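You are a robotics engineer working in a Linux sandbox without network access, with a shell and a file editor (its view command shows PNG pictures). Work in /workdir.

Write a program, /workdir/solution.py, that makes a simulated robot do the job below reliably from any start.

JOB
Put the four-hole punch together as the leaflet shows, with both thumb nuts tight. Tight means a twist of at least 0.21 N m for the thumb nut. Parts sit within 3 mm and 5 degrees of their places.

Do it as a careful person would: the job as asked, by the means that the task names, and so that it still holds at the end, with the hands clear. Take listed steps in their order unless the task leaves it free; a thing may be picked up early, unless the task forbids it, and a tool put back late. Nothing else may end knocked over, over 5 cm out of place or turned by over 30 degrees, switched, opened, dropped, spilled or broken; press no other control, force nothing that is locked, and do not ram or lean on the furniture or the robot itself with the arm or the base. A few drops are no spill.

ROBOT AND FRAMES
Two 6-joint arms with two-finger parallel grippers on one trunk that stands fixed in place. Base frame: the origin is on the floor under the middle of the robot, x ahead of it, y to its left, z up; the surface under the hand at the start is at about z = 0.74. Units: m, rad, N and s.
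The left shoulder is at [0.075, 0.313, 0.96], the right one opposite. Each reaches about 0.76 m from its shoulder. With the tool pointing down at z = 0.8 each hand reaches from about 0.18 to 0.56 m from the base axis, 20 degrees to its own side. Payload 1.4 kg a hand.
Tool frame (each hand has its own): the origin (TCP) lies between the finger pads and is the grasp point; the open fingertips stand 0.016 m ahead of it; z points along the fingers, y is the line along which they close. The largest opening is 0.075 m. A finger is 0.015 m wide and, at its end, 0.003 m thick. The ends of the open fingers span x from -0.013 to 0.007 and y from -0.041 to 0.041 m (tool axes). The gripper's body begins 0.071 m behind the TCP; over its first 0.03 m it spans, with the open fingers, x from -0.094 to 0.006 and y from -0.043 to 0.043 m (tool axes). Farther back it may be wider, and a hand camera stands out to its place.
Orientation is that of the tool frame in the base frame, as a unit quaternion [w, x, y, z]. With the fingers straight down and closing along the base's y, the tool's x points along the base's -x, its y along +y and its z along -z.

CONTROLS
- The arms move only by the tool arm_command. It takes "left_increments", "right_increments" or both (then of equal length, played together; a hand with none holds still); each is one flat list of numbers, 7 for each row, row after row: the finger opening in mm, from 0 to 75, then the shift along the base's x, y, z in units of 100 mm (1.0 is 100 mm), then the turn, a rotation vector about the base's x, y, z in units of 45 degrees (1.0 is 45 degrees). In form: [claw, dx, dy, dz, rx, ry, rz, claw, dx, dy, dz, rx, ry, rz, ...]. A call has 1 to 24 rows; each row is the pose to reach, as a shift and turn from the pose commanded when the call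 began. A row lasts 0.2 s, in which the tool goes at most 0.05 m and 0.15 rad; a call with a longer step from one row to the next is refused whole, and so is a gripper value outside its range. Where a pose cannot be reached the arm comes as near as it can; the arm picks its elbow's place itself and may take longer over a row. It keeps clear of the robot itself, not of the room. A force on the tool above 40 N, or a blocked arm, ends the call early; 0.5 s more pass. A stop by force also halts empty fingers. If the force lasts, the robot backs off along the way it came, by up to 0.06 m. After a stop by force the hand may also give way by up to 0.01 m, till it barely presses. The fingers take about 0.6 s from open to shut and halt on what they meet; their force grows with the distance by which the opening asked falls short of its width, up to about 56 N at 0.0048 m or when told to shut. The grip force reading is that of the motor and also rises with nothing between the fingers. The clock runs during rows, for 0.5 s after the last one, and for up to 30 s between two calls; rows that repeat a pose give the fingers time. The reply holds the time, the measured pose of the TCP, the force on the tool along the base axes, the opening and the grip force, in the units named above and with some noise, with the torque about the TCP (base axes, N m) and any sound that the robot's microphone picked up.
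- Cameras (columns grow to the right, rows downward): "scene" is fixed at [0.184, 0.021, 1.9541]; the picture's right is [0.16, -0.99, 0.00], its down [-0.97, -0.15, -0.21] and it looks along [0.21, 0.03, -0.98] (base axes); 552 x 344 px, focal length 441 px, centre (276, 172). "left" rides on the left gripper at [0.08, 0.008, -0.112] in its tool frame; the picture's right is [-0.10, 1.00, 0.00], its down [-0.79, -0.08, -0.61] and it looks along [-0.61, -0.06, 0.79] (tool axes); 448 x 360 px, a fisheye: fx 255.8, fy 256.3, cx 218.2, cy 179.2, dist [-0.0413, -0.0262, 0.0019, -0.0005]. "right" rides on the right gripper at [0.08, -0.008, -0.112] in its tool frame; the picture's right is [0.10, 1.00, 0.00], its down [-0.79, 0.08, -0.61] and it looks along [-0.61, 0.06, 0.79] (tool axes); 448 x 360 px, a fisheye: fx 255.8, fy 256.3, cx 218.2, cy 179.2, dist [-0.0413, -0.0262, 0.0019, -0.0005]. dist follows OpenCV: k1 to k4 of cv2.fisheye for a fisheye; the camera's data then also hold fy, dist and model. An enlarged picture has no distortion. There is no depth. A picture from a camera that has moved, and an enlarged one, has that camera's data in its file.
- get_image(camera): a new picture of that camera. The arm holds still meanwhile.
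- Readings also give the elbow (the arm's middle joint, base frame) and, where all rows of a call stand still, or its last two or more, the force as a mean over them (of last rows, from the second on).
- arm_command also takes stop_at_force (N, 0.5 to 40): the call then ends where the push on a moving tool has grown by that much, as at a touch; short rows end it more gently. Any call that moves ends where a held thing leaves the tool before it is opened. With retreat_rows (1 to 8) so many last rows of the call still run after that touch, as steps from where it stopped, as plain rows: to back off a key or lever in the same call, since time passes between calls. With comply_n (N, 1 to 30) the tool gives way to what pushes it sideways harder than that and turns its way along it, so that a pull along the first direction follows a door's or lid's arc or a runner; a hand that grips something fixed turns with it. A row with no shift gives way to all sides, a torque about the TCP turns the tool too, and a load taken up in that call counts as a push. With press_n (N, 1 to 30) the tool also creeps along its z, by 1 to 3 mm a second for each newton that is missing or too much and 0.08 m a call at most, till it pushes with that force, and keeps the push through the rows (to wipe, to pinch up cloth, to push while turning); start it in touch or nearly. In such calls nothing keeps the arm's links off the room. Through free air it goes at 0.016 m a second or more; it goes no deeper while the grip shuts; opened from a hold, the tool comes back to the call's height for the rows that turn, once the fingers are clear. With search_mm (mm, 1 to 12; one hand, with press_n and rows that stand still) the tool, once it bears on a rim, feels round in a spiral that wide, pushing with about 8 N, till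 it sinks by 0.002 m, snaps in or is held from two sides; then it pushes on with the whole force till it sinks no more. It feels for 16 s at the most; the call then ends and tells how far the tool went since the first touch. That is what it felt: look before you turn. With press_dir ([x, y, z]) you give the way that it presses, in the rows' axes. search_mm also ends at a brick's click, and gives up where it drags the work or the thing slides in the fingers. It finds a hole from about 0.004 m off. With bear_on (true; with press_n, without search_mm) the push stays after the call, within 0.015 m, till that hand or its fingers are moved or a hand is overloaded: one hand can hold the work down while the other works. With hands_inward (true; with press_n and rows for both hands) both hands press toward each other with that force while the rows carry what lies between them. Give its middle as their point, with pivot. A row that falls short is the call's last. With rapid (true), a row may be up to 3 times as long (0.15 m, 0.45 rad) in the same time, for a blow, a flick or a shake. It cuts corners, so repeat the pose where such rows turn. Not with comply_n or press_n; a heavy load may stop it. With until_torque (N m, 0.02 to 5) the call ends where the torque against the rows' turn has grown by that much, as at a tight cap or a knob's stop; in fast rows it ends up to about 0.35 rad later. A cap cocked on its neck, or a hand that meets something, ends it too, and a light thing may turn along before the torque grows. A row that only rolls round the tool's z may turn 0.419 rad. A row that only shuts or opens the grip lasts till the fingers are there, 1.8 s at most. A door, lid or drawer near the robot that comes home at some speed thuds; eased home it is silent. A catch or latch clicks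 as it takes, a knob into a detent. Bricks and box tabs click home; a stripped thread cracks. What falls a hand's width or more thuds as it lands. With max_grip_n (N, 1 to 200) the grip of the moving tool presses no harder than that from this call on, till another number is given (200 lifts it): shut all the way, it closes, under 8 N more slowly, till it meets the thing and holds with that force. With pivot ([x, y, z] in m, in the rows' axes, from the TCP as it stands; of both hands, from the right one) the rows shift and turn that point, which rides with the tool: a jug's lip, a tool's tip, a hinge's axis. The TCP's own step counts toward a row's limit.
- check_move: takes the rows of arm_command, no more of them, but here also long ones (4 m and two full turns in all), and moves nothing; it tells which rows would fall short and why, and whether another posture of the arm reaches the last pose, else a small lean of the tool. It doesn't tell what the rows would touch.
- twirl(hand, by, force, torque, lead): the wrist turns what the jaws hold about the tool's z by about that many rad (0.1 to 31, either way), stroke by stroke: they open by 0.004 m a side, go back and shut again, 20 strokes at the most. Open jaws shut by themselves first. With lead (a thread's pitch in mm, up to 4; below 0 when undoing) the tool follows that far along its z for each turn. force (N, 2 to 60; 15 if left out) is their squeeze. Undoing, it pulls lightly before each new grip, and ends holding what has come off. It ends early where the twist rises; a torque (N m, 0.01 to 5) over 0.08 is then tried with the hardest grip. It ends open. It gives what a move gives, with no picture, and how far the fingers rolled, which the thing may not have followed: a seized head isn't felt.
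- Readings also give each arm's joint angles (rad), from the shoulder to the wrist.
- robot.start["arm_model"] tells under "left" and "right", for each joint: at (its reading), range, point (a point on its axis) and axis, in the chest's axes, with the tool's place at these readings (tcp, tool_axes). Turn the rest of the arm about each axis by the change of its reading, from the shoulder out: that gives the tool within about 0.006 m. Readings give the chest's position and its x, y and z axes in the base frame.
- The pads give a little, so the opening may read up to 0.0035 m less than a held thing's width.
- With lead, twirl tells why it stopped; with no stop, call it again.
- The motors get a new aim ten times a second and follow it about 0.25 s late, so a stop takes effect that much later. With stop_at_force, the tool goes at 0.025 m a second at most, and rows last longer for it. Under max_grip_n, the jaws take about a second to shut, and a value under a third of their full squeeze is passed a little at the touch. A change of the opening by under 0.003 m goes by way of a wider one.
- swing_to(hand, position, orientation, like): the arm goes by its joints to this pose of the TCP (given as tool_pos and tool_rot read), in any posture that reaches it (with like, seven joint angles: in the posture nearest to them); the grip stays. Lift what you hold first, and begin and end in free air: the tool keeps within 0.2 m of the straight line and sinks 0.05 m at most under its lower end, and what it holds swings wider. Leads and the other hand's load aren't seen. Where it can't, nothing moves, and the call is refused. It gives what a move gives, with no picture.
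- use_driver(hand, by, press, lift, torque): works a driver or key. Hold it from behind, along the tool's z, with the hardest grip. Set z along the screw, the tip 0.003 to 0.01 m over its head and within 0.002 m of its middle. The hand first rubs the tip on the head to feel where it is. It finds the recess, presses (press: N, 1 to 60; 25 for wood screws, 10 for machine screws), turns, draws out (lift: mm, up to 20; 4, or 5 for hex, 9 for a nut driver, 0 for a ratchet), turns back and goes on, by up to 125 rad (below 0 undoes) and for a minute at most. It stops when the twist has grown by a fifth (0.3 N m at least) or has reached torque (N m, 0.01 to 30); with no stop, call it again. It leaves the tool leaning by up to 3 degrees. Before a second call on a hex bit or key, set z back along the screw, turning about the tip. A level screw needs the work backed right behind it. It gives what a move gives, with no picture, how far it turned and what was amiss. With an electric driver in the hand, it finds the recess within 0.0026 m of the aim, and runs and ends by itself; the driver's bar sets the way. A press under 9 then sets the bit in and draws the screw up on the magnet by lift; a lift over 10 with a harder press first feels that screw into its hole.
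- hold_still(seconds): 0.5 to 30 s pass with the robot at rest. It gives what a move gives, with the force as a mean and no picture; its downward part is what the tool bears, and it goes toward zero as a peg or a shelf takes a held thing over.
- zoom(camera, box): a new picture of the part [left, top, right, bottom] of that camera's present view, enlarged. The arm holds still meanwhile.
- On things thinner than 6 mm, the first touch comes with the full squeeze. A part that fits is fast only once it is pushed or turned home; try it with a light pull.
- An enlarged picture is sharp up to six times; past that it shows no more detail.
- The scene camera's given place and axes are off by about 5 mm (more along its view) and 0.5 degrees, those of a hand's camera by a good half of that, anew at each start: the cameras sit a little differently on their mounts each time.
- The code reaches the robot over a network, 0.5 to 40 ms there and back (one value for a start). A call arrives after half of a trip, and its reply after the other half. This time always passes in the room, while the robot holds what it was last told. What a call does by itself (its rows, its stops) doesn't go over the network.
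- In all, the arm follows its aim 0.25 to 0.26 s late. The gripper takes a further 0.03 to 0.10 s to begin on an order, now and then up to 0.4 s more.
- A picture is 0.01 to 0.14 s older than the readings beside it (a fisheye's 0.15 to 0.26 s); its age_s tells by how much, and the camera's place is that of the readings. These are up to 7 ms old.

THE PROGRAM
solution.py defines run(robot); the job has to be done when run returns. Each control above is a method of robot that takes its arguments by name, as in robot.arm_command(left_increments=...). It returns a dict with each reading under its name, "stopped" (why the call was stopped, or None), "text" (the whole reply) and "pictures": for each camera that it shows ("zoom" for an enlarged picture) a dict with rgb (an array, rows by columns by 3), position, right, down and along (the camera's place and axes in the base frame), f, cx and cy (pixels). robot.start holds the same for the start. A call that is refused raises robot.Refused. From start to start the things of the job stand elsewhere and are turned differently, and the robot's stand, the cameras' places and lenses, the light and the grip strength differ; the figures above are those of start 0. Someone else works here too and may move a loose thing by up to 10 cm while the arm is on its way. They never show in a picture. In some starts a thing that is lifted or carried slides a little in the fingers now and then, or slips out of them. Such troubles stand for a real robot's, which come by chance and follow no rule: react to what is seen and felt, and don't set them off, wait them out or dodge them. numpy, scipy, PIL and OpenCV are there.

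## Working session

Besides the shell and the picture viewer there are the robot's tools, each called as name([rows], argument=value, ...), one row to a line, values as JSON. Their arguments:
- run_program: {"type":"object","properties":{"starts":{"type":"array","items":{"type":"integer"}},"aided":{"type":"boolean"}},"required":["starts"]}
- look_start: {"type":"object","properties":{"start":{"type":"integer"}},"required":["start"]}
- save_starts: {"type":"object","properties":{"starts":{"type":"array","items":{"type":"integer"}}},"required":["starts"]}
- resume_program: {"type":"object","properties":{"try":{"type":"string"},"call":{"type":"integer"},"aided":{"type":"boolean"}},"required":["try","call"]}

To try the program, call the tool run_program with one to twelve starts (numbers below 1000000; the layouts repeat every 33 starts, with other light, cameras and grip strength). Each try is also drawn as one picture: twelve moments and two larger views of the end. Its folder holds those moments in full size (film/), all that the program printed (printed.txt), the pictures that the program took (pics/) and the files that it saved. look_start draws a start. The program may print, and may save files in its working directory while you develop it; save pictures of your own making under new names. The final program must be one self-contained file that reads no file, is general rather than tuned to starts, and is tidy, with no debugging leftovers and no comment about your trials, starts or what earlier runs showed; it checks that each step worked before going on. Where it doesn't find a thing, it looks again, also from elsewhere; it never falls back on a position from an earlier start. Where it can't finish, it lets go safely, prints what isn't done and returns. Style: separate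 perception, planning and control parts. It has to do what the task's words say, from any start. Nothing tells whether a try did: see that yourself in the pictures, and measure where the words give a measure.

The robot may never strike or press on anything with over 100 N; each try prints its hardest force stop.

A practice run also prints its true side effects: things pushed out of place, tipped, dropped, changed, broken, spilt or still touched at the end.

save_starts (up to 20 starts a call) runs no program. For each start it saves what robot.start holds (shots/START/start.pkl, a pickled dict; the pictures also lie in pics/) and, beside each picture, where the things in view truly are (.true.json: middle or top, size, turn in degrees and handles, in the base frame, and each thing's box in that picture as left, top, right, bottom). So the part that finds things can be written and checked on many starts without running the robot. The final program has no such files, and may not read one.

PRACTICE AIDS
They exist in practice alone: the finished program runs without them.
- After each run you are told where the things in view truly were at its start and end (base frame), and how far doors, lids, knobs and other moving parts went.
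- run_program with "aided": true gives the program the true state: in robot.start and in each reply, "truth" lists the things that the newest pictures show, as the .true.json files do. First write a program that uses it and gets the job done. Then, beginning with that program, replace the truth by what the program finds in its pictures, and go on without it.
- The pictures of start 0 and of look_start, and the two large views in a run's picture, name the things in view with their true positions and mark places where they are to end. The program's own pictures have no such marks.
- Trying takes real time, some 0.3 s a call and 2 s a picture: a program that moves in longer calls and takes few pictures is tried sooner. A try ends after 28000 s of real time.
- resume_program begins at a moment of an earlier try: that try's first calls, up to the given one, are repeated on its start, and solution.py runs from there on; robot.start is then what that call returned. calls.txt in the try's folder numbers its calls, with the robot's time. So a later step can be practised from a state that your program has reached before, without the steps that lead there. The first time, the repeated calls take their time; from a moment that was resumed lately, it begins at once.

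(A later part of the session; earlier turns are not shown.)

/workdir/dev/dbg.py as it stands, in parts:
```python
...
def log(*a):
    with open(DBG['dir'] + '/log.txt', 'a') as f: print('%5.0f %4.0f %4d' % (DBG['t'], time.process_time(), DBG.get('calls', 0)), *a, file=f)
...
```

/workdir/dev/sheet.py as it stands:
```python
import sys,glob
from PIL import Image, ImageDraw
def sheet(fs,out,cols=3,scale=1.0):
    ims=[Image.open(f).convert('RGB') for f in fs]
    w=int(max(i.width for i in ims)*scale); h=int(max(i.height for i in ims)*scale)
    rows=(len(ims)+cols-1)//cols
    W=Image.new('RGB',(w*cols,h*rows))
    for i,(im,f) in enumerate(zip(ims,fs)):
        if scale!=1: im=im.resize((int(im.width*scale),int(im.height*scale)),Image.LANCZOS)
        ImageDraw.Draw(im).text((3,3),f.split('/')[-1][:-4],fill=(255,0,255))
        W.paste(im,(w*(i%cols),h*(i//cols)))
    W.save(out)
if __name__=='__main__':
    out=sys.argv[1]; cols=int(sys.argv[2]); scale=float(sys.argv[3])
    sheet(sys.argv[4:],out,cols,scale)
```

```bash
cd /workdir && L(){ awk -v a=$2 -v b=$3 '$3>=a && $3<=b' runs/035_start$1/log.txt | cut -c12-190; }; L 7 1181 1216; echo; L 10 653 677; echo; L 14 893 960
```

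```text
1181  ref 0.76 1324 [ 3.1 -8.8  0.9 -0.5  0.3 -0.9] sd [1.7 2.5 1.8 0.2 0.1 0.2]
1181  done pin 161 2 0.83 [-24.3  -5.    0.   -0.2  -1.4   0.1] True truth [514. -71. 806.] tilt 0 yaw 49.0 err [-1.1 -4.3  0.3]
1181 SEATED pin
1181 PICK pin right [ 659.5 -342.3  764.3] tilt 0 cost 6.1 pitch 37 elbow 0.74 final
1185  close 414 c0.52 e0.64 [ 0.   0.   0.  -5.7]
1185  fit 0.82 [-0.5  6.2 -0.   0.  -0.  -1.5]
1185  delta [-1.7 20.9 -0.1  0.8  0.4 -2.6] truth [ 660. -336.  764.] tilt 0 yaw -76.0 err [ 0.7 -5.8 -2.3]
1188  closed 0.0147 59.1 miss [-4.6 -5.8  0.8  0.4 -1.   3.6]
1190  held [11.8 -0.1 25.2] [  5.9  -4.7 -17.8  -1.6  -0.6   0.7] 0.93 truth [ 658. -334.  786.] tilt 1 yaw -76.0 err [ 1.3 -6.5 -2.7]
1192  held [10.3 -0.3 25.8] [-0.3 -7.1  0.7 -0.2  0.1  0.2] 0.98 truth [501.   3. 856.] tilt 1 yaw -39.0 err [ 1.3 -2.7 -0.9]
1193  ref 0.82 1570 [ 3.1  0.5 -9.4 -0.4  3.8  0.4] sd [1.5 2.2 1.3 0.1 0.1 0.1]
1195   gap [12.4 12.4] [  6.8 -10.4   5.5  13.6  20.   12.5] [-0.1, -0.5, 1.7]
1196   sound [-1.6 -1.6] ray [ 55.9  34.7 -75.3] slide [0. 0.]
1197   settled [ 6.3 14.6 -1.  -2.4  0.3 36.8]
1198   gap [25.9 25.9] [ 5.1 12.4  1.2 -1.6  1.7 25.9] [0.2, 0.7, -0.3]
1199   gap [12.4 12.4] [15.6  3.6  8.  -0.4  5.7 12.4] [-2.8, -1.9, 6.3]
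1202   gap [12.5 12.5] [ 5.9 -5.9  2.9 -0.5  7.9 12.5] [0.4, -1.8, 6.6]
1204  held [10.2 -0.2 25.9] [-4.   7.4 12.1  0.3  0.5 -0.2] 0.97 truth [496.  11. 853.] tilt 1 yaw -40.0 err [ 1.2 -2.6 -0.1]
1205  ref 0.81 1497 [ 1.8  1.5  2.6 -0.   0.4  1.3] sd [1.7 2.3 1.5 0.1 0.1 0.1]
1207   gap [12.8 12.8] [  5.1 -16.1   2.4  14.9  19.5  12.9] [1.4, 0.6, 1.8]
1208   sound [-1.2 -1.2] ray [ 56.2  34.7 -75.1] slide [-0.1 -0.1]
1209   settled [ 5.3 14.8  0.1 -0.   0.7 36.9]
1210   gap [24.9 24.9] [ 5.4 14.7  0.1  0.   1.4 25. ] [2.1, 1.1, 0.6]
1211   gap [13.9 13.9] [ 11.5 -34.3   7.   10.9   4.   14. ] [1.9, 3.2, 4.3]
1214   gap [-0.4 -0.4] [-1.8  4.4 -1.9  1.   0.3 -0.4] [1.2, 0.7, -0.4]
1215   gap [-13.3 -13.3] [ -0.7  -0.7  -3.    1.2   0.7 -13.3] [0.5, 0.1, 0.6]
1215 SETBACK the pin finds no spring to rest on

 653  ref 0.68 1271 [  4.1 -13.4  14.7   0.3  -0.1  -1.7] sd [1.8 2.6 2.  0.3 0.1 0.3]
 653  seat wide 0.52 -> 0.55 [13.8  7.2 -0.  -0.2 -0.4  0.4] [  2.3 -12.5   0.    1.3  -2.1 -27.8]
 653  done pin 123 3 0.52 [13.8  7.2 -0.  -0.2 -0.4  0.4] True truth [376. -71. 806.] tilt 1 yaw -111.0 err [ 5.8  4.9 -1.9]
 653 SEATED pin
 653 PICK pin right [498.7 -35.6 765.3] tilt 0 cost 1.4 pitch 0 elbow 0.79 final
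 655 LAG [ -1.8  29.7 -59.6  36.5  17.   -1. ] elbow 0.46
 657 LAG [ -1.7  13.1 -47.3  26.6  17.2  -0.9] elbow 0.69
 657  close 370 c0.54 e0.70 [0. 0. 0. 0.]
 657  fit 0.71 [ 3.6  2.5 -0.  -0.8  0.2  0. ]
 657  delta [ 1.1  6.9 -0.   2.1  0.   0.6] truth [498. -38. 764.] tilt 0 yaw 47.0 err [3.  2.4 1.9]
 660  closed 0.0149 57.7 miss [ 7.   8.7 -0.7  0.8  4.1  5.3]
 662 LAG [  1.3   8.7 -52.4  37.5  12.2  -0. ] elbow 0.69
 662  held [-2.9  0.  25.2] [25.1  7.   0.5 -1.8 -1.   1.1] 0.83 truth [494. -41. 791.] tilt 1 yaw 48.0 err [2.2 4.2 0.6]
 665  held [-4.9 -0.4 26.3] [ 1.6 18.8 -0.  -0.7  0.1  2. ] 0.78 truth [376.   1. 858.] tilt 1 yaw -114.0 err [ 2.1  5.1 -1.2]
 666  ref 0.74 2075 [ -1.4 -24.7   1.2   0.7   2.   -2.2] sd [2.2 1.1 0.7 0.1 0.1 0.2]
 668   gap [13.7 13.7] [  4.3  16.1   2.8 -10.6  13.9  13.6] [0.3, -0.5, 5.6]
 669   sound [-0.3 -0.3] ray [ 36.1 -24.8 -89.9] slide [-0.2  0.2]
 670   settled [-4.2 15.3  4.7 -0.3 -3.2 38.3]
 671   gap [27.4 27.4] [-2.2 15.8  2.8  0.8 -2.7 27.4] [-0.5, 0.7, 1.2]
 672   gap [10.5 10.5] [ 6.5 32.1  4.5 -3.5 -1.6 10.5] [0.9, 1.8, 7.6]
 675   gap [-3.1 -3.1] [ 7.4  9.8  4.8  1.7 -1.6 -3. ] [0.1, 2.1, 0.2]
 676   gap [-12. -12.] [ 11.   12.7   4.8   2.5  -0.7 -12. ] [-0.2, 1.1, 0.3]
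 676 SETBACK the pin finds no spring to rest on

 893  ref 0.77 1363 [  2.8 -21.7  -9.5   1.   -0.8   0.4] sd [1.3 2.2 1.6 0.1 0.1 0.1]
 893  done pin 190 2 0.77 [ 21.1 -34.8  -0.    1.9  -0.1   0.4] True truth [383.  15. 806.] tilt 0 yaw 167.0 err [ 0.4 -0.6  1.9]
 893 SEATED pin
 893 PICK pin right [510.9 -35.8 767.4] tilt 0 cost 2.4 pitch 15 elbow 0.72 final
 895 LAG [ -5.3 -56.9 110.5 -61.7   7.9  12. ] elbow 0.32
 897 LAG [ -5.  -39.2  79.  -51.2   8.2  11.9] elbow 0.60
 897  close 108 c0.26 e0.42 [  0.    5.9   6.3 -12.5]
 897  identify t1 108 c0.26 e0.42
 897  fit 0.81 [-0.6  5.2  0.  -2.4 -1.1 -0.5]
 897  delta [ 0.2 14.3  0.  -0.5  2.4 -3. ] truth [510. -34. 764.] tilt 0 yaw 90.0 err [0.8 0.6 0.4]
 900  closed 0.0145 57.9 miss [ 1.4 -2.2  6.3 -2.4 -2.5 -0.3]
 902 LAG [ -1.1 -43.2  67.8 -38.9   0.9   6.4] elbow 0.60
 902  held [ 9.2 -0.  30.5] [ 13.   -5.4 -13.5  -0.5  -0.5   2.2] 0.91 truth [509. -34. 789.] tilt 1 yaw 90.0 err [ 1.1  0.6 -1. ]
 904 LAG [  4.8 -68.7 116.1 -71.7 -11.2  -2.2] elbow 0.47
 904  held [ 8.8 -0.2 32.7] [-1.  24.   1.2  1.3  0.1 -0.6] 0.87 truth [383.  92. 859.] tilt 1 yaw 94.0 err [2.3 2.2 1. ]
 905 LAG [  4.8 -68.7 116.1 -71.7 -11.2  -2.2] elbow 0.47
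 905  ref 0.73 2367 [ 5.6 11.5 -3.8  1.2  2.9  3.1] sd [1.3 1.1 0.6 0.1 0.1 0.2]
 907   gap [10.4 10.4] [  6.5   8.7  -2.4 -13.8 -13.4  10.3] [2.4, 2.8, 5.6]
 908   gap [9.9 9.9] [  6.5   8.7  -2.4 -13.6 -13.5   9.8] [1.8, 2.3, 6.3]
 909   sound [-4.1 -4.1] ray [ 35.6  42.3 -83.3] slide [0.5 0.6]
 910   settled [-0.5 13.2 -7.6  1.7  2.1 38.9]
 911   gap [37.9 37.9] [  5.3 -10.6  -5.8   5.2   2.7  37.9] [0.6, 1.4, 3.8]
 913 LAG [  0.1 -39.1  83.4 -41.4  -3.    6.1] elbow 0.44
 913  held [ 9.6 -0.1 32.2] [ -9.2 -17.5   9.8  -0.9   0.5   0.5] 0.88 truth [388. 104. 864.] tilt 2 yaw 93.0 err [3.1 2.2 0.7]
 914 LAG [  0.1 -39.1  83.4 -41.4  -3.    6.1] elbow 0.44
 914  ref 0.73 2197 [ 0.7  2.7 -0.1 -0.6 -0.9  3.4] sd [1.5 1.  0.7 0.1 0.1 0.2]
 916   gap [11. 11.] [ -0.6  20.1  -8.3 -14.6 -13.4  10.9] [0.0, 1.3, 2.6]
 917   gap [10.8 10.8] [ -0.2  15.5  -7.6 -14.5 -13.5  10.7] [0.8, 1.4, 5.3]
 918   sound [-3.2 -3.2] ray [ 35.2  41.2 -84.1] slide [0.3 0.4]
 919   settled [ 6.3  6.4 -6.9  5.4  0.7 43.5]
 920   gap [37.8 37.8] [  6.5 -15.4  -5.7   9.4   1.9  37.7] [0.8, 2.3, 3.5]
 922 LAG [   2.9 -105.6  203.9 -106.9   -5.1    3.1] elbow 0.32
 922  held [ 9.1  0.1 32.6] [-1.4  9.3  1.5  0.5  0.1 -0.2] 0.87 truth [389. 100. 859.] tilt 1 yaw 93.0 err [4.2 4.6 2.4]
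 923 LAG [   2.8 -104.3  204.5 -105.6   -5.     3.2] elbow 0.32
 923  ref 0.63 2167 [13.4 -3.7 -1.3  6.4  5.6  4.3] sd [2.2 1.2 0.8 0.1 0.2 0.2]
 925   gap [10.9 10.9] [ 7.   4.6 -1.8 14.6 15.1 11.3] [0.6, 0.5, 2.7]
 926   gap [10.3 10.3] [ 8.2  2.1 -1.7 15.2 15.2 10.7] [-0.6, -1.7, 2.1]
 927   sound [-3.7 -3.7] ray [ 37.3  24.1 -89.6] slide [0.5 0.3]
 928   settled [ 0.4  7.7 -5.2  2.1  2.  43.2]
 929   gap [28.4 28.4] [-1.  10.4 -3.4  0.9  1.6 28.4] [1.2, 1.6, -0.4]
 930   gap [12.8 12.8] [ 1.7  0.6 -2.5  0.6  1.9 12.8] [-5.2, -6.3, 3.6]
 933   gap [13.6 13.6] [ 4.9  3.6 -2.1  2.2  4.1 13.7] [-2.0, -2.0, 3.1]
 935 LAG [  3.2 -86.8 171.3 -86.5  -6.3   1.4] elbow 0.32
 935  held [ 9.3  0.2 32.4] [-0.  -5.5  0.  -0.2 -0.   0.1] 0.85 truth [392. 104. 862.] tilt 1 yaw 93.0 err [2.4 3.9 0.6]
 936 LAG [  3.2 -86.7 171.1 -86.3  -6.3   1.4] elbow 0.32
 936  ref 0.72 2199 [ 3.1 -1.8  7.3 -5.9 -3.9  0.5] sd [1.5 0.9 0.7 0.1 0.1 0.2]
 938   gap [13.4 13.4] [ -7.8 -15.4  -5.7  -4.3 -18.   13. ] [1.2, 1.3, 4.4]
 939   sound [-0.6 -0.6] ray [ 35.   40.9 -84.3] slide [-0.2 -0.2]
 940   settled [-0.4 11.2 -5.9 -0.2  0.3 39.8]
 941   gap [29.5 29.5] [ 3.2  3.2 -6.8  2.   0.3 29.6] [2.3, 1.6, 0.8]
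 942   gap [26.9 26.9] [  8.6 -16.1  -5.6   1.8   1.1  27. ] [-1.7, -0.9, 7.1]
 945   gap [10.6 10.6] [-1.8  7.4 -5.4  3.7 -1.6 10.6] [-3.0, -3.3, -1.1]
 947 LAG [ -0.3 -69.1 121.2 -67.    0.6   4.3] elbow 0.37
 947  held [ 9.3  0.1 32.5] [ 0.1 -1.7 -0.1 -0.1  0.  -0.3] 0.86 truth [390.  98. 859.] tilt 1 yaw 93.0 err [1.6 3.5 1.1]
 948 LAG [  0.  -68.8 120.6 -66.6   0.4   4.1] elbow 0.37
 948  ref 0.65 2266 [-13.5   4.5  -4.7  -1.5  -0.6   3. ] sd [1.5 1.  0.7 0.1 0.1 0.2]
 950   gap [11.2 11.2] [ -0.3   7.6  -7.9 -12.9 -14.5  11. ] [1.5, 2.1, 4.4]
 951   gap [10.8 10.8] [ -1.    5.8  -8.  -12.7 -14.5  10.6] [-0.3, 1.6, 5.6]
 952   sound [-3.2 -3.2] ray [ 35.3  41.2 -84. ] slide [0.3 0.4]
 953   settled [ 2.  10.6 -5.6  4.6  1.7 40.3]
 954   gap [26.4 26.4] [ 2.5 12.5 -3.6  4.3  2.8 26.4] [2.3, 1.9, 0.3]
 955   gap [10.9 10.9] [ 3.4  7.9 -7.4  3.8  2.2 10.9] [2.1, 4.0, 5.4]
 958   gap [-0.7 -0.7] [-4.  21.7 -8.8  0.4 -2.5 -0.7] [1.4, 2.2, 0.1]
 959   gap [-11.7 -11.7] [ -2.5  16.4  -1.7   0.3  -2.8 -11.7] [0.0, -0.3, 0.2]
 959 SETBACK the pin finds no spring to rest on
```

```bash
cd /workdir/runs && python3 /workdir/dev/sheet.py /tmp/w/s.png 4 0.9 035_start7/dbg/016[4-8]_*.jpg 035_start10/dbg/012[6-8]_*.jpg 035_start14/dbg/0{194,196,198,200}_*.jpg; cat /workdir/src/g_arm.py
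```

```text
from f_plan import *  #DBG


# =============================================================================
# Control: one arm
# =============================================================================

class Setback(Exception):
    """Something went wrong that another try may put right."""


class Stopped(Setback):
    """The robot ended a move early."""


def picture_pose(picture):
    """The pose of a picture's camera as the robot gives it."""
    left, _, right = np.linalg.svd(np.array([picture["right"], picture["down"], picture["along"]], float).T)
    return pose(left @ right, picture["position"])


class Arm:
    """Moves one arm by true poses, and takes pictures with its camera."""

    ROW_SHIFT, ROW_TURN, ROWS = 45 * MM, 0.13, 24
    DITHER = np.array([0.6, 0.7, -0.8, 1.0, 0.8, 0.8])
    FULL_GRIP = 200
    SLACK = np.array([0.0055, 0.0065, 0.0065, 0.008, 0.008, 0.006])
    STIFFNESS = np.array([80.0, 80.0, 80.0, 10.0, 10.0, 10.0])

    def __init__(self, robot, side):
        self.robot, self.side = robot, side
        self.reply = robot.start
        self.lens = robot.start["pictures"][side]
        self.kinematics = Kinematics(robot.start["arm_model"][side], robot.start["chest position"])
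        self.given_mount = inverse(self.read) @ picture_pose(self.lens)
        self.model = ArmModel(self.kinematics, self.given_mount)
        self.outward = np.sign(self.kinematics.shoulder[1])
        self.rest = pose(tool_rotation(1.45 * self.outward, 0), [0.1, 0.6 * self.outward, 1.0])
        self.aim, self.goal, self.grip = self.read, self.tool, OPEN
        self.burden, self.trim, self.adrift = 0.0, np.zeros(6), False

    def reading(self, name):
        return self.reply[f"{self.side}_{name}"]

    @property
    def read(self):
        rotation = Rotation.from_quat(self.reading("tool_rot"), scalar_first=True)
        return pose(rotation.as_matrix(), self.reading("tool_pos"))

    @property
    def tool(self):
        return self.model.true(self.read)

    @property
    def opening(self):
        return self.reading("gripper_width")

    # -- moving ---------------------------------------------------------------

    def aims(self, tools, push=np.zeros(3), extra=0.0):
        """What to command so that the soft joints stand at true tool poses and exert a push.

        The extra is added to the joints' angles.
        """
        postures = self.model.posture(tools)
        torques = self.kinematics.jacobian(postures)[..., 3:] @ (push + self.burden * UP)[..., None]
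        postures = postures + torques[..., 0] / self.STIFFNESS + self.trim + extra
        return self.kinematics.forward(self.kinematics.allowed(postures))

    def call(self, control, **arguments):
        try:
            self.reply = control(**arguments)
        except self.robot.Refused as refusal:
            raise Setback(f"the {self.side} arm's move was refused: {refusal}") from refusal
        short = "out of reach" in self.reply["text"]
        if short or self.reply["stopped"]:
            self.aim, self.goal, self.adrift = self.read, self.tool, self.adrift or short
            raise Stopped(f"the {self.side} arm was stopped: {self.reply['stopped'] or 'a pose is out of reach'}")

    def play(self, aims, goal, grip=None, **options):
        """Run rows through aims that lead to a true pose."""
        self.grip = self.grip if grip is None else grip
        for first in range(0, len(aims), self.ROWS):
            chunk = np.asarray(aims[first:first + self.ROWS])
            twists = twist_between(self.aim, chunk)
            rows = np.c_[np.full(len(chunk), self.grip / MM), twists[:, 3:] * 10, twists[:, :3] * 4 / np.pi]
            self.call(self.robot.arm_command, **{f"{self.side}_increments": rows.ravel().tolist()}, **options)
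            self.aim = chunk[-1]
        self.goal = goal

    def swing(self, goal):
        """Go by the joints to a true pose; this also tells the robot afresh where the aim is."""
        aim = self.aims(goal)
        quaternion = Rotation.from_matrix(aim[:3, :3]).as_quat(scalar_first=True)
        self.call(self.robot.swing_to, hand=self.side, position=aim[:3, 3].tolist(), orientation=quaternion.tolist(),
                  like=self.kinematics.readings(self.kinematics.backward(aim)).tolist())
        self.aim, self.goal, self.adrift = aim, goal, False

    def paced(self, path, speed):
        """Rows along a dense path of aims that start and end gently."""
        path = np.concatenate([self.aim[None], path])
        twists = twist_between(path[:-1], path[1:])
        step = min(self.ROW_SHIFT, 0.2 * speed)
        cost = np.maximum(np.linalg.norm(twists[:, 3:], axis=1) / step,
                          np.linalg.norm(twists[:, :3], axis=1) / self.ROW_TURN)
        way = np.r_[0, np.cumsum(cost + 1e-9)]
        pace = np.ones(int(np.ceil(way[-1])) + 1)
        pace[[0, -1]] = 0.5
        marks = np.cumsum(pace) / pace.sum() * way[-1]
        index = np.clip(np.searchsorted(way, marks) - 1, 0, len(twists) - 1)
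        part = (marks - way[index]) / (way[index + 1] - way[index])
        return twisted(path[index], twists[index] * part[:, None])

    def follow(self, path, speed=0.15, grip=None, settle=False, press=0.0, **options):
        """Move along a dense path of true poses, pressing down with a force, and come to rest.

        To settle, every joint is rocked ever less about its aim, so that friction leaves it there.
        """
        rocking = 0.015 * np.repeat((-1.0) ** np.arange(8) * np.linspace(1, 0.25, 8), 2) if settle else [0.0]
        rest = self.aims(path[-1], -press * UP, np.outer(np.r_[rocking, 0.0], self.DITHER))
        self.play(np.concatenate([self.paced(self.aims(path, -press * UP), speed), rest]), path[-1], grip, **options)

    def glide(self, goal, speed=0.08, **options):
        """Move straight to a true pose."""
        self.follow(line(self.goal, goal), speed, **options)

    def rise(self, height, speed=0.08, **options):
        self.glide(raised(self.goal, height), speed, **options)

    def trace(self, tools, pushes=np.zeros(3), **options):
        """Go through true poses, one in each row, aiming ahead by what the joints' friction keeps back."""
        postures = self.kinematics.allowed(self.model.posture(np.concatenate([self.goal[None], tools])))
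        lead = self.SLACK * np.clip(np.gradient(postures, axis=0)[1:] / 5e-4, -1, 1)
        aims = self.aims(tools, pushes, lead)
        self.play(np.concatenate([aims, aims[-1:]]), tools[-1], **options)

    def land(self, goal, speed=0.04, press=0.0):
        """Move straight and closely to a true pose nearby, ending with a push."""
        twist = twist_between(self.goal, goal)
        rows = 2 + int(max(np.linalg.norm(twist[3:]) / (0.2 * speed), np.linalg.norm(twist[:3]) / 0.05))
        parts = np.arange(1, rows + 1)[:, None] / rows
        self.trace(twisted(self.goal, parts * twist), -press * parts ** 3 * UP)

    def travel(self, goal, relief, load=None, **options):
        """Go over everything on the table to a true pose; the load is a part at its pose in the tool frame."""
        points = [Gripper.finger_skin(OPEN), Gripper.body_skin(self.model.mount)]
        if load:
            points.append(carry(load.place, load.shape.skin))
        path = route(self.model, relief, self.goal, goal, np.vstack(points))
        self.follow(path, 0.17 if load else 0.22, **options)
        lag = self.kinematics.backward(self.aim) - self.kinematics.backward(self.read)
        if self.adrift or np.abs(lag).max() > 0.12:
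            log('DESYNC', twist_between(self.aim, self.read) * 1e3, self.kinematics.backward(self.aim), self.kinematics.backward(self.read))  #DBG
            self.swing(goal)

    def park(self, relief):
        if np.linalg.norm(self.goal[:3, 3] - self.rest[:3, 3]) > 0.08:
            self.travel(self.rest, relief)

    def pause(self, seconds=0.5):
        self.reply = self.robot.hold_still(seconds=seconds)

    def set_grip(self, grip, **options):
        self.play([self.aim], self.goal, grip, **options)

    def balance(self):
        """Make up for what a load still draws the settled joints off their aim."""
        miss = self.kinematics.allowed(self.model.posture(self.goal)) - self.kinematics.backward(self.read)
        log('balance', miss * 1e3, 'weight', self.burden + miss[1:4] * self.STIFFNESS[1:4] / self.kinematics.jacobian(self.model.posture(self.goal))[1:4, 5])  #DBG
        self.trim = self.trim + miss.clip(-0.05, 0.05)

    def feel(self, touch, pivot, radius, press, drag, swing=0.0, rows=47):
        """Rub a held part on its seat in a widening spiral, so that it drops in.

        The tool pose of the first touch is given; the part also swings about the upright through the pivot.
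        The push leans ahead by the drag that the rubbing is expected to meet.
        """
        row = np.arange(rows)
        size = np.clip(np.minimum((row + 1) / (rows - 4), (rows - 2 - row) / 3), 0, 1)
        shifts = radius * size[:, None] * about(2, row * 2 * np.pi / 9)[..., 0]
        turns = shift(pivot) @ pose(about(2, swing * size * np.sin(row * 2 * np.pi / 5.6))) @ shift(-pivot)
        drags = drag * unit(np.gradient(shifts, axis=0)) * (size > 0)[:, None]
        self.trace(shift(shifts) @ turns @ touch, drags - press * UP)

    def wiggle(self, goal, size, press, rows=0):
        """Move slowly down to a true pose, to and fro in ever new directions, so that a sliding part doesn't catch."""
        twist = twist_between(self.goal, goal)
        rows = max(rows, 4 + int(np.linalg.norm(twist[3:]) / (1.3 * MM)))
        row = np.arange(1, rows + 1)
        sizes = size * np.sin(row * 2 * np.pi / 5) * (row < rows - 1)
        shifts = sizes[:, None] * about(2, 0.15 * row - goal[2, 3] / (6 * MM))[..., 0]
        parts = np.minimum(row * 1.3 * MM / np.linalg.norm(twist[3:]), 1)
        self.trace(shift(shifts) @ twisted(self.goal, parts[:, None] * twist), -press * UP)

    def release(self, opening):
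        """Take all strain off the joints where they stand, and open the fingers."""
        self.burden, self.trim = 0.0, np.zeros(6)
        self.glide(self.tool, 0.05)
        self.set_grip(opening, max_grip_n=self.FULL_GRIP)

    # -- looking --------------------------------------------------------------

    def zoom(self, box):
        return self.robot.zoom(camera=self.side, box=[float(edge) for edge in box])["pictures"]["zoom"]

    def shoot(self, boxes):
        pictures = [self.zoom(box) for box in boxes]
        read = picture_pose(pictures[-1]) @ inverse(self.given_mount)
        if np.abs(self.kinematics.backward(self.aim) - self.kinematics.backward(read) - self.trim).max() > 0.03: log('LAG', (self.kinematics.backward(self.aim) - self.kinematics.backward(read)) * 1e3, 'elbow %.2f' % self.kinematics.backward(self.aim)[2])  #DBG
        return Shot(self.model, self.kinematics.backward(read), self.opening, pictures)

    def box_around(self, point, width):
        """The square of the fisheye picture that takes in so wide a field around a point."""
        x, y, z = carry(inverse(self.tool @ self.model.mount), point)
        angle = min(np.arctan2(np.hypot(x, y), z), 1.2)
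        bent = angle * np.polyval(np.r_[self.lens["dist"][::-1], 1], angle ** 2)
        middle = np.array([self.lens["cx"], self.lens["cy"]]) + self.lens["f"] * bent * unit(np.array([x, y]))
        size = np.array(np.shape(self.lens["rgb"])[1::-1])
        half = np.clip(self.lens["f"] * np.arctan2(width / 2, np.linalg.norm([x, y, z])), 38, 140)
        middle = np.clip(middle, half, size - half)
        return np.r_[middle - half, middle + half]

    def look(self, point, width):
        return self.shoot([self.box_around(point, width)])

    def pose_at(self, bearing, radius, height, yaw, pitch):
        """A tool pose given from the shoulder, with angles counted toward the arm's own side."""
        x, y, _ = self.kinematics.shoulder + radius * about(2, self.outward * bearing)[:, 0]
        return pose(tool_rotation(self.outward * (bearing + yaw), pitch), [x, y, height])
```

View /tmp/w/s.png

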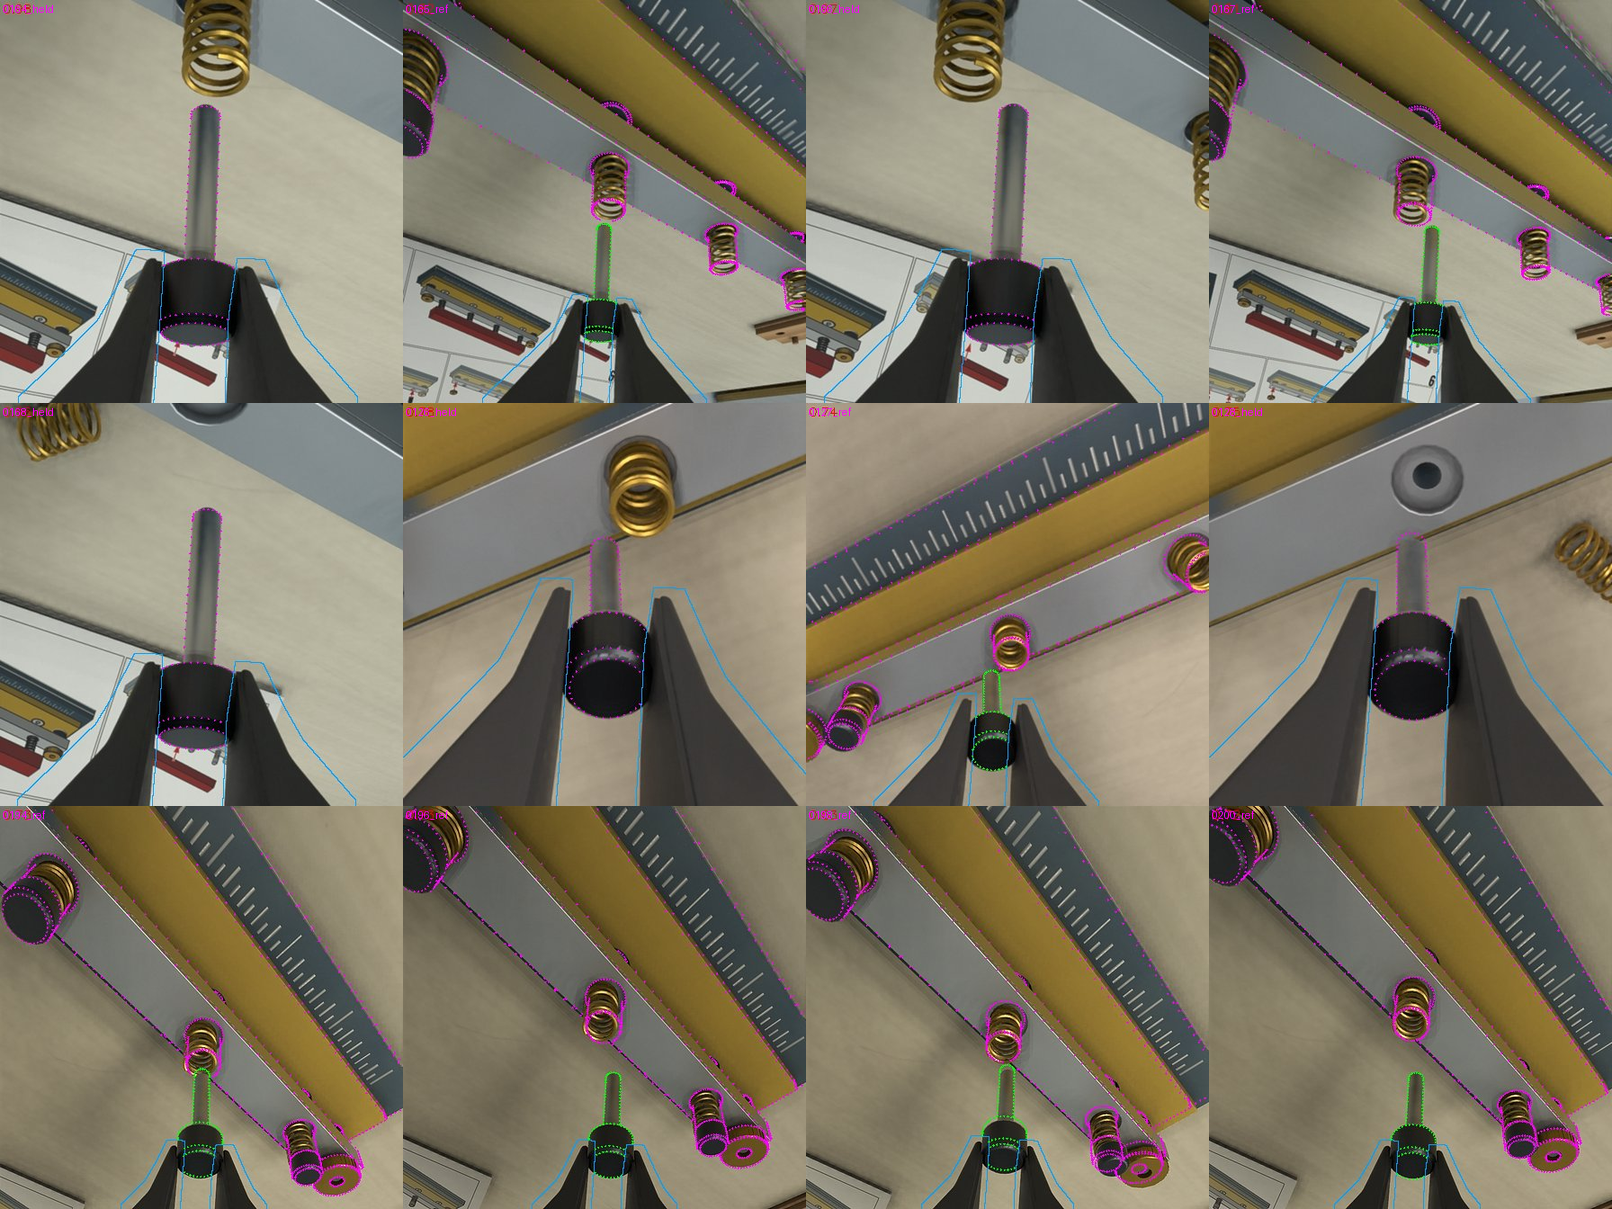

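```bash
cd /workdir && cat > dev/fits.py <<'E'
import re,sys,glob,numpy as np
kind=sys.argv[1]
num=lambda s:[float(x) for x in re.findall(r'-?\d+\.?\d*',s)]
for f in sorted(sum([glob.glob('runs/%s_start*/log.txt'%r) for r in sys.argv[2:]],[])):
    cur=None
    for l in open(f):
        t=l[16:].strip()
        if t.startswith('PICK'):
            cur=[f[5:-8].replace('_start',':'),l[11:15], t.split('[')[0].split()[-1][0], 'p'+t.split('pitch ')[1].split()[0]] if t.startswith('PICK '+kind) and t.endswith('final') else None
        elif cur is None: continue
        elif t.startswith('sound'): cur.append('| S%.0f'%np.mean(num(t)[:2]))
        elif t.startswith('settled'): v=num(t); cur.append('(%.0f %.0f %.0f)'%tuple(v[3:6])); ing=True
        elif t.startswith('gap') and len(cur)>4 and cur[-1][0]!='|' and not (cur[-1].startswith('ref')): v=num(t); cur.append('%.0f@%.0f,%.0f'%(max(v[:2]),v[5],v[6]))
        elif t.startswith('ref') and len(cur)>4 and cur[-1]!='ref': cur.append('ref')
        elif t.startswith('LAG'): cur[3]=cur[3].split('L')[0]+'L'+t.split()[-1]
        elif t.startswith(('SEATED','SETBACK')): print(' '.join(c for c in cur if c!='ref'), '' if t.startswith('SEATED') else '<<'+t[8:45]); cur=None
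E
python3 dev/fits.py pin 034 035 | cut -c1-330; grep -n LEAST_ELBOW src/a_geometry.py
```

```text
034:0  652 r p15 | S-4 (-1 1 41) 30@0,0 6@1,2 -0@1,1 -0@1,0 
034:0  681 r p15 | S6 (-0 1 43) 37@-2,-1 | S3 (-2 2 41) 37@-2,1 | S4 (2 -1 41) 37@-2,-4 | S4 (2 -1 42) 36@-1,-3 | S13 (-2 3 44) 37@-3,1 <<the pin doesn't go into its seat
034:0  804 l p0 <<the pin has gone from its place
034:0  937 l p31 | S-1 (-3 0 41) 28@-3,1 4@-0,0 -0@3,0 -1@4,0 
034:0  981 r p30 | S1 (-4 0 38) 27@-3,1 1@-1,-0 -0@1,-1 
034:0 1023 r p31 | S-1 (-1 2 43) 28@-2,2 4@0,1 0@1,2 0@2,3 
034:5  613 r p0L1.59 | S-3 (-2 1 40) 28@-2,1 11@-2,0 2@-2,-1 1@-3,-2 
034:5  644 r p15L0.67 | S-3 (-2 -1 39) 27@-2,-1 11@-1,-1 2@0,-3 1@1,-3 
034:5  673 r p30 | S-2 (-2 -2 40) 27@-2,-2 6@2,0 6@2,-1 
034:5  698 r p37L0.64 | S-2 (-2 -2 39) 28@-2,-2 2@1,-2 1@2,-3 
035:10  609 r p0L1.34 | S-3 (-4 2 40) 27@-5,2 11@-4,1 11@-4,2 | S-2 (-1 3 39) 27@-1,4 10@-1,3 2@1,1 1@0,1 
035:10  653 r p0L0.69 | S-0 (-0 -3 38) 27@1,-3 10@-4,-2 -3@2,-2 -12@2,-1 <<the pin finds no spring to rest on
035:10  867 l p0 | S-2 (0 0 42) 28@-1,0 6@-0,-2 -0@-1,-3 0@-1,-4 
035:10  896 r p0L0.67 | S-1 (1 -4 38) 26@1,-3 10@0,-2 -5@2,-1 <<the pin doesn't sit right
035:10  927 l p30 <<the fingers missed the pin
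035:10 1006 l p31L0.72 | S6 (0 -0 42) 29@1,-2 1@1,-2 0@1,-2 
035:10 1144 r p11 <<the fingers missed the pin
035:11  784 r p0 | S-5 (-0 1 42) 29@-1,1 11@-0,1 2@4,1 1@4,-0 
035:11  813 r p8 | S-4 (0 -0 42) 28@0,0 11@-0,-1 4@3,1 3@2,1 
035:11  843 r p37 | S-1 (-1 -0 41) 27@-2,-1 4@0,-1 1@2,-1 
035:11  868 r p52 | S-1 (-3 -0 40) 28@-3,-1 4@2,-1 0@3,-1 0@4,-1 
035:14  669 r p0 | S-3 (-0 3 44) 37@0,4 | S-3 (2 4 42) 37@3,6 | S-4 (-3 3 42) 37@-2,7 | S-2 (-3 3 41) 37@-4,6 | S-4 (2 2 41) 31@4,4 10@3,2 10@-1,6 <<the pin doesn't go into its seat
035:14  802 l p0 | S-3 (-1 0 42) 27@-1,0 2@0,-1 -0@0,-2 
035:14  829 r p0L2.16 | S-2 (2 -3 43) 29@2,-4 11@1,-3 6@0,-2 5@-1,-2 
035:14  857 r p0L0.96 | S0 (-1 -2 42) 36@0,-11 | S0 (1 -3 44) 28@2,-2 11@2,-3 1@-0,-1 0@1,-2 
035:14  893 r p15L0.37 | S-4 (2 2 39) 38@5,3 | S-3 (5 1 44) 38@9,2 | S-4 (2 2 43) 28@1,2 13@1,2 14@2,4 | S-1 (-0 0 40) 30@2,0 27@2,1 11@4,-2 | S-3 (5 2 40) 26@4,3 11@4,2 -1@0,-2 -12@0,-3 <<the pin finds no spring to rest on
035:14 1096 l p0 | S-2 (-1 -1 42) 29@-1,-1 2@1,-2 1@1,-2 
035:2  760 r p0 | S-2 (-3 1 41) 26@-3,2 10@-2,1 2@-0,0 1@-1,-0 
035:2  788 r p0 | S-4 (1 -2 40) 26@1,-3 11@1,-2 3@2,-1 2@2,-0 
035:2  818 r p30 | S-3 (-4 -0 39) 27@-3,-0 5@0,-1 4@2,-1 
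035:2  844 r p37L0.41 | S-1 (-3 -2 39) 27@-4,-0 4@1,-0 2@2,-1 
035:3  786 r p0 | S-3 (2 2 42) 29@2,1 3@0,1 2@1,0 
035:3  812 r p0 | S-1 (-1 1 39) 28@-1,-0 1@-1,0 -0@-2,0 
035:3  837 r p7 | S2 (-1 1 42) 26@-2,2 1@-1,1 0@-2,1 
035:3  862 r p30 | S-0 (-0 -2 39) 20@-3,-2 1@0,-1 -0@2,-2 
035:4  628 r p0 | S-2 (-2 0 41) 28@-0,1 3@1,-0 1@0,-1 
035:4  653 r p0 | S-0 (-1 1 41) 28@-0,1 2@-0,0 1@0,-0 
035:4  678 r p0L0.64 | S-1 (2 2 41) 24@3,2 11@2,1 3@3,-0 1@2,-0 
035:4  707 r p22L0.61 | S-2 (0 -1 42) 25@-1,-0 11@-2,-0 3@1,-2 2@2,-2 
035:7 1114 r p22L0.36 | S-3 (-3 1 40) 25@-2,0 11@-2,-0 11@-1,4 | S-3 (1 0 40) 27@1,1 14@-5,1 14@-0,10 | S-2 (-4 0 40) 37@-4,0 | S-2 (-3 -0 40) 37@-4,2 | S-2 (1 1 40) 27@1,1 6@1,0 4@0,2 
035:7 1181 r p37 | S-2 (-2 0 37) 26@-2,2 12@-0,6 12@-0,8 | S-1 (-0 1 37) 25@0,1 14@11,4 -0@1,0 -13@1,1 <<the pin finds no spring to rest on
035:8  864 r p15L0.43 | S-0 (-1 1 44) 30@-2,0 10@-2,1 2@0,3 2@1,2 
035:8  892 r p37L0.63 | S2 (-2 1 40) 28@-3,0 3@0,0 -0@1,1 -0@1,1 
035:8  920 r p45L0.54 | S1 (-2 1 40) 27@-4,0 5@2,2 2@3,2 2@3,1 
035:8  948 r p52 | S1 (-4 -0 39) 27@-3,-0 5@2,-0 1@3,-0 2@3,-0 
138:    LEAST_ELBOW = 0.32
164:        short = np.maximum(self.LEAST_ELBOW - posture[..., 2:3], 0)
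```

```bash
cd /workdir && python3 dev/fits.py handle 034 035 | cut -c1-420; L(){ awk -v a=$2 -v b=$3 '$3>=a && $3<=b' runs/035_start$1/log.txt | cut -c12-170; }; L 3 887 925
```

```text
034:0 1049 r p38L0.85 | S1 (-2 -1 11) 6@-2,-2 9@3,-3 | S1 (1 -1 13) 6@1,-0 2@4,-1 2@4,-0 
034:5  723 r p23 | S1 (0 -0 12) 6@-0,-0 1@4,1 
035:11  894 r p8 | S-0 (1 -1 12) 2@2,-1 2@1,-2 
035:14 1122 r p8L0.53 | S1 (3 -1 15) 8@-0,-2 3@2,3 3@1,2 
035:2  869 r p8L0.71 | S3 (0 -1 13) 4@0,-1 
035:3  887 r p15L0.90 | S2 (0 -0 9) 8@-1,-1 9@-6,-0 | S1 (2 1 9) 4@4,-1 5@5,-0 | S2 (-0 -0 10) 8@-0,-1 7@5,-3 | S1 (-1 -0 11) 9@-3,-1 8@0,0 | S-1 (4 1 9) 5@5,-2 6@4,-1 <<the handle bar doesn't go into its se
035:3 1046 l p45L1.50 | S0 (0 2 14) 7@3,2 6@1,4 | S0 (2 1 14) 7@3,3 7@3,6 | S0 (-2 3 13) 6@-1,4 6@1,2 | S-0 (-4 3 14) 6@-4,4 6@-4,4 | S1 (2 3 14) 6@4,3 5@4,6 <<the handle bar doesn't go into its se
035:3 1204 l p0L0.69 | S1 (1 -2 13) 9@2,-1 14@1,-1 | S4 (1 -2 11) 7@2,-2 8@0,-0 | S1 (-3 -1 11) 9@-4,0 15@-1,-1 | S6 (-2 -1 12) 9@-1,-1 7@-1,0 | S1 (3 -1 12) 8@2,-1 10@-6,-0 <<the handle bar doesn't go into its se
035:4  735 r p8L1.39 | S2 (-0 -0 13) 1@-3,-0 
035:8  974 r p45L0.35 | S4 (2 2 9) 6@-1,1 7@2,0 | S-0 (2 0 12) 6@1,0 6@-1,-2 | S0 (-3 0 9) 6@-4,-0 6@-2,-1 | S0 (-3 0 12) 6@-4,-0 6@-7,-2 | S0 (2 -0 13) 6@2,-1 0@9,1 
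 887  ref 0.65 1296 [  2.2 -11.   -4.5   0.3   1.1   1.5] sd [1.7 2.3 2.3 0.4 0.1 0.2]
 887  done pin 156 2 0.76 [-39.  -19.8   0.    0.4  -1.4   0.3] True truth [433. 142. 806.] tilt 0 yaw -82.0 err [0.6 1.9 2.5]
 887 SEATED pin
 887 PICK handle bar right [ 432.1 -288.7  750. ] tilt 0 cost 2.0 pitch 15 elbow 1.78 final
 891  bar 0.99 571 [-0.3  6.5 -1.9  0.2 -0.7 -1.3]
 891  bar 0.99 561 [-0.3  5.3  1.1  2.   0.4 -0.4]
 891  delta [-0.5 11.8 -0.8  2.2 -0.2 -1.7] no truth
 894  closed 0.0316 58.1 miss [-2.3  5.2  4.5 -0.8  0.5  2.3]
 896  held [0.6 0.  7.9] [ 0.5 -1.6  1.8  0.2  0.1  1.4] 1.00 no truth
 898 balance [ 7.3 -0.1  0.   1.7 -7.1 -1.8] weight [1.5 1.5 0.7]
 899  ref 0.71 3962 [ 3.4 -6.6 -7.2 -1.3  0.4 -1.1] sd [2.8 2.9 1.5 0.2 0.2 0.4]
 901  held [0.8 0.1 9.2] [-1.2 -7.1  1.  -1.6 -0.5 -2.1] 0.97 no truth
 902  ref 1.00 442 [ 4.  -0.   2.3 -0.3 -0.3  1. ] sd [4.2 5.  1.6 0.1 2.  0.4]
 905  held [-0.7 -0.4  7.2] [ 0.3  0.8 -1.4 -0.1  0.2  0.6] 0.96 no truth
 905   gap [8.6 6.7] [-5.9 -5.7  4.1  2.  -7.7  7.7] [1.2, 0.6, 4.2]
 906   sound [2.6 0.7] ray [ -8.4  67.2 -73.5] slide [ 0. -0.]
 907   settled [ 6.1  3.  -1.6  0.2 -0.1  9.1]
 909 LAG [  3.5   1.   23.9 -32.3   7.9   0.8] elbow 0.88
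 909  held [-0.8 -0.1  7.7] [-1.1  2.1  0.5  0.1 -0.5 -1.8] 0.98 no truth
 909   gap [4.4 7.9] [-3.8 11.1 -2.9 -0.9 -0.8  6.1] [4.0, 4.3, 3.1]
 913  held [-0.7 -0.6  5.9] [-0.8 -2.7  1.1  1.1 -0.4 -1.7] 0.98 no truth
 913   gap [7.5 9.1] [-6.2  5.1  0.1 -6.5 -0.2  8.3] [1.4, 0.8, 0.9]
 915  held [ 0.5 -1.   4.2] [-0.3 -5.8  1.9 -0.2  0.6  2.3] 0.98 no truth
 916  ref 1.00 439 [ 1.3 -0.2  1.6 -0.4 -0.1 -1. ] sd [4.2 5.  1.6 0.1 2.  0.5]
 919  held [ 0.3 -0.4  6.5] [ 0.7 10.  -3.2 -0.6  0.4  1.7] 0.87 no truth
 919   gap [5.9 7.5] [-9.8  5.2  2.2  3.2 -7.5  6.7] [-0.6, -0.2, 1.9]
 920   sound [-0.1  1.5] ray [ -8.5  67.3 -73.4] slide [ 0. -0.]
 921   settled [4.4 2.8 2.3 1.7 1.1 9.1]
 923  held [-0.4  0.   8.2] [ -1.3 -13.8   5.   -1.6  -0.7  -2.2] 0.99 no truth
 923   gap [4. 0.] [ -0.3 -12.4  -1.6   3.8  -0.9   2. ] [-2.6, -2.6, -0.6]
```

```bash
cd /workdir/runs && ls 035_start3/dbg/01[5-7]*.jpg | xargs -n1 basename | tr '\n' ' '; python3 /workdir/dev/sheet.py /tmp/w/s.png 4 0.9 035_start3/dbg/0{158,159,160,161,163,164,168,169}_*.jpg; ls 035_start3/film
```

```text
0150_pre.jpg 0151_held.jpg 0152_held.jpg 0153_ref.jpg 0154_ref.jpg 0155_ref.jpg 0156_done.jpg 0157_pre.jpg 0158_held.jpg 0159_ref.jpg 0160_held.jpg 0161_ref.jpg 0162_held.jpg 0163_held.jpg 0164_held.jpg 0165_held.jpg 0166_ref.jpg 0167_held.jpg 0168_held.jpg 0169_held.jpg 0170_held.jpg 0171_ref.jpg 0172_held.jpg 0173_held.jpg 0174_held.jpg 0175_held.jpg 0176_ref.jpg 0177_held.jpg 0178_held.jpg 0179_held.jpg 00_0s.png
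01_43s.png
02_120s.png
03_191s.png
04_302s.png
05_469s.png
06_724s.png
07_900s.png
08_1110s.png
09_1369s.png
10_1686s.png
11_2034s.png
```

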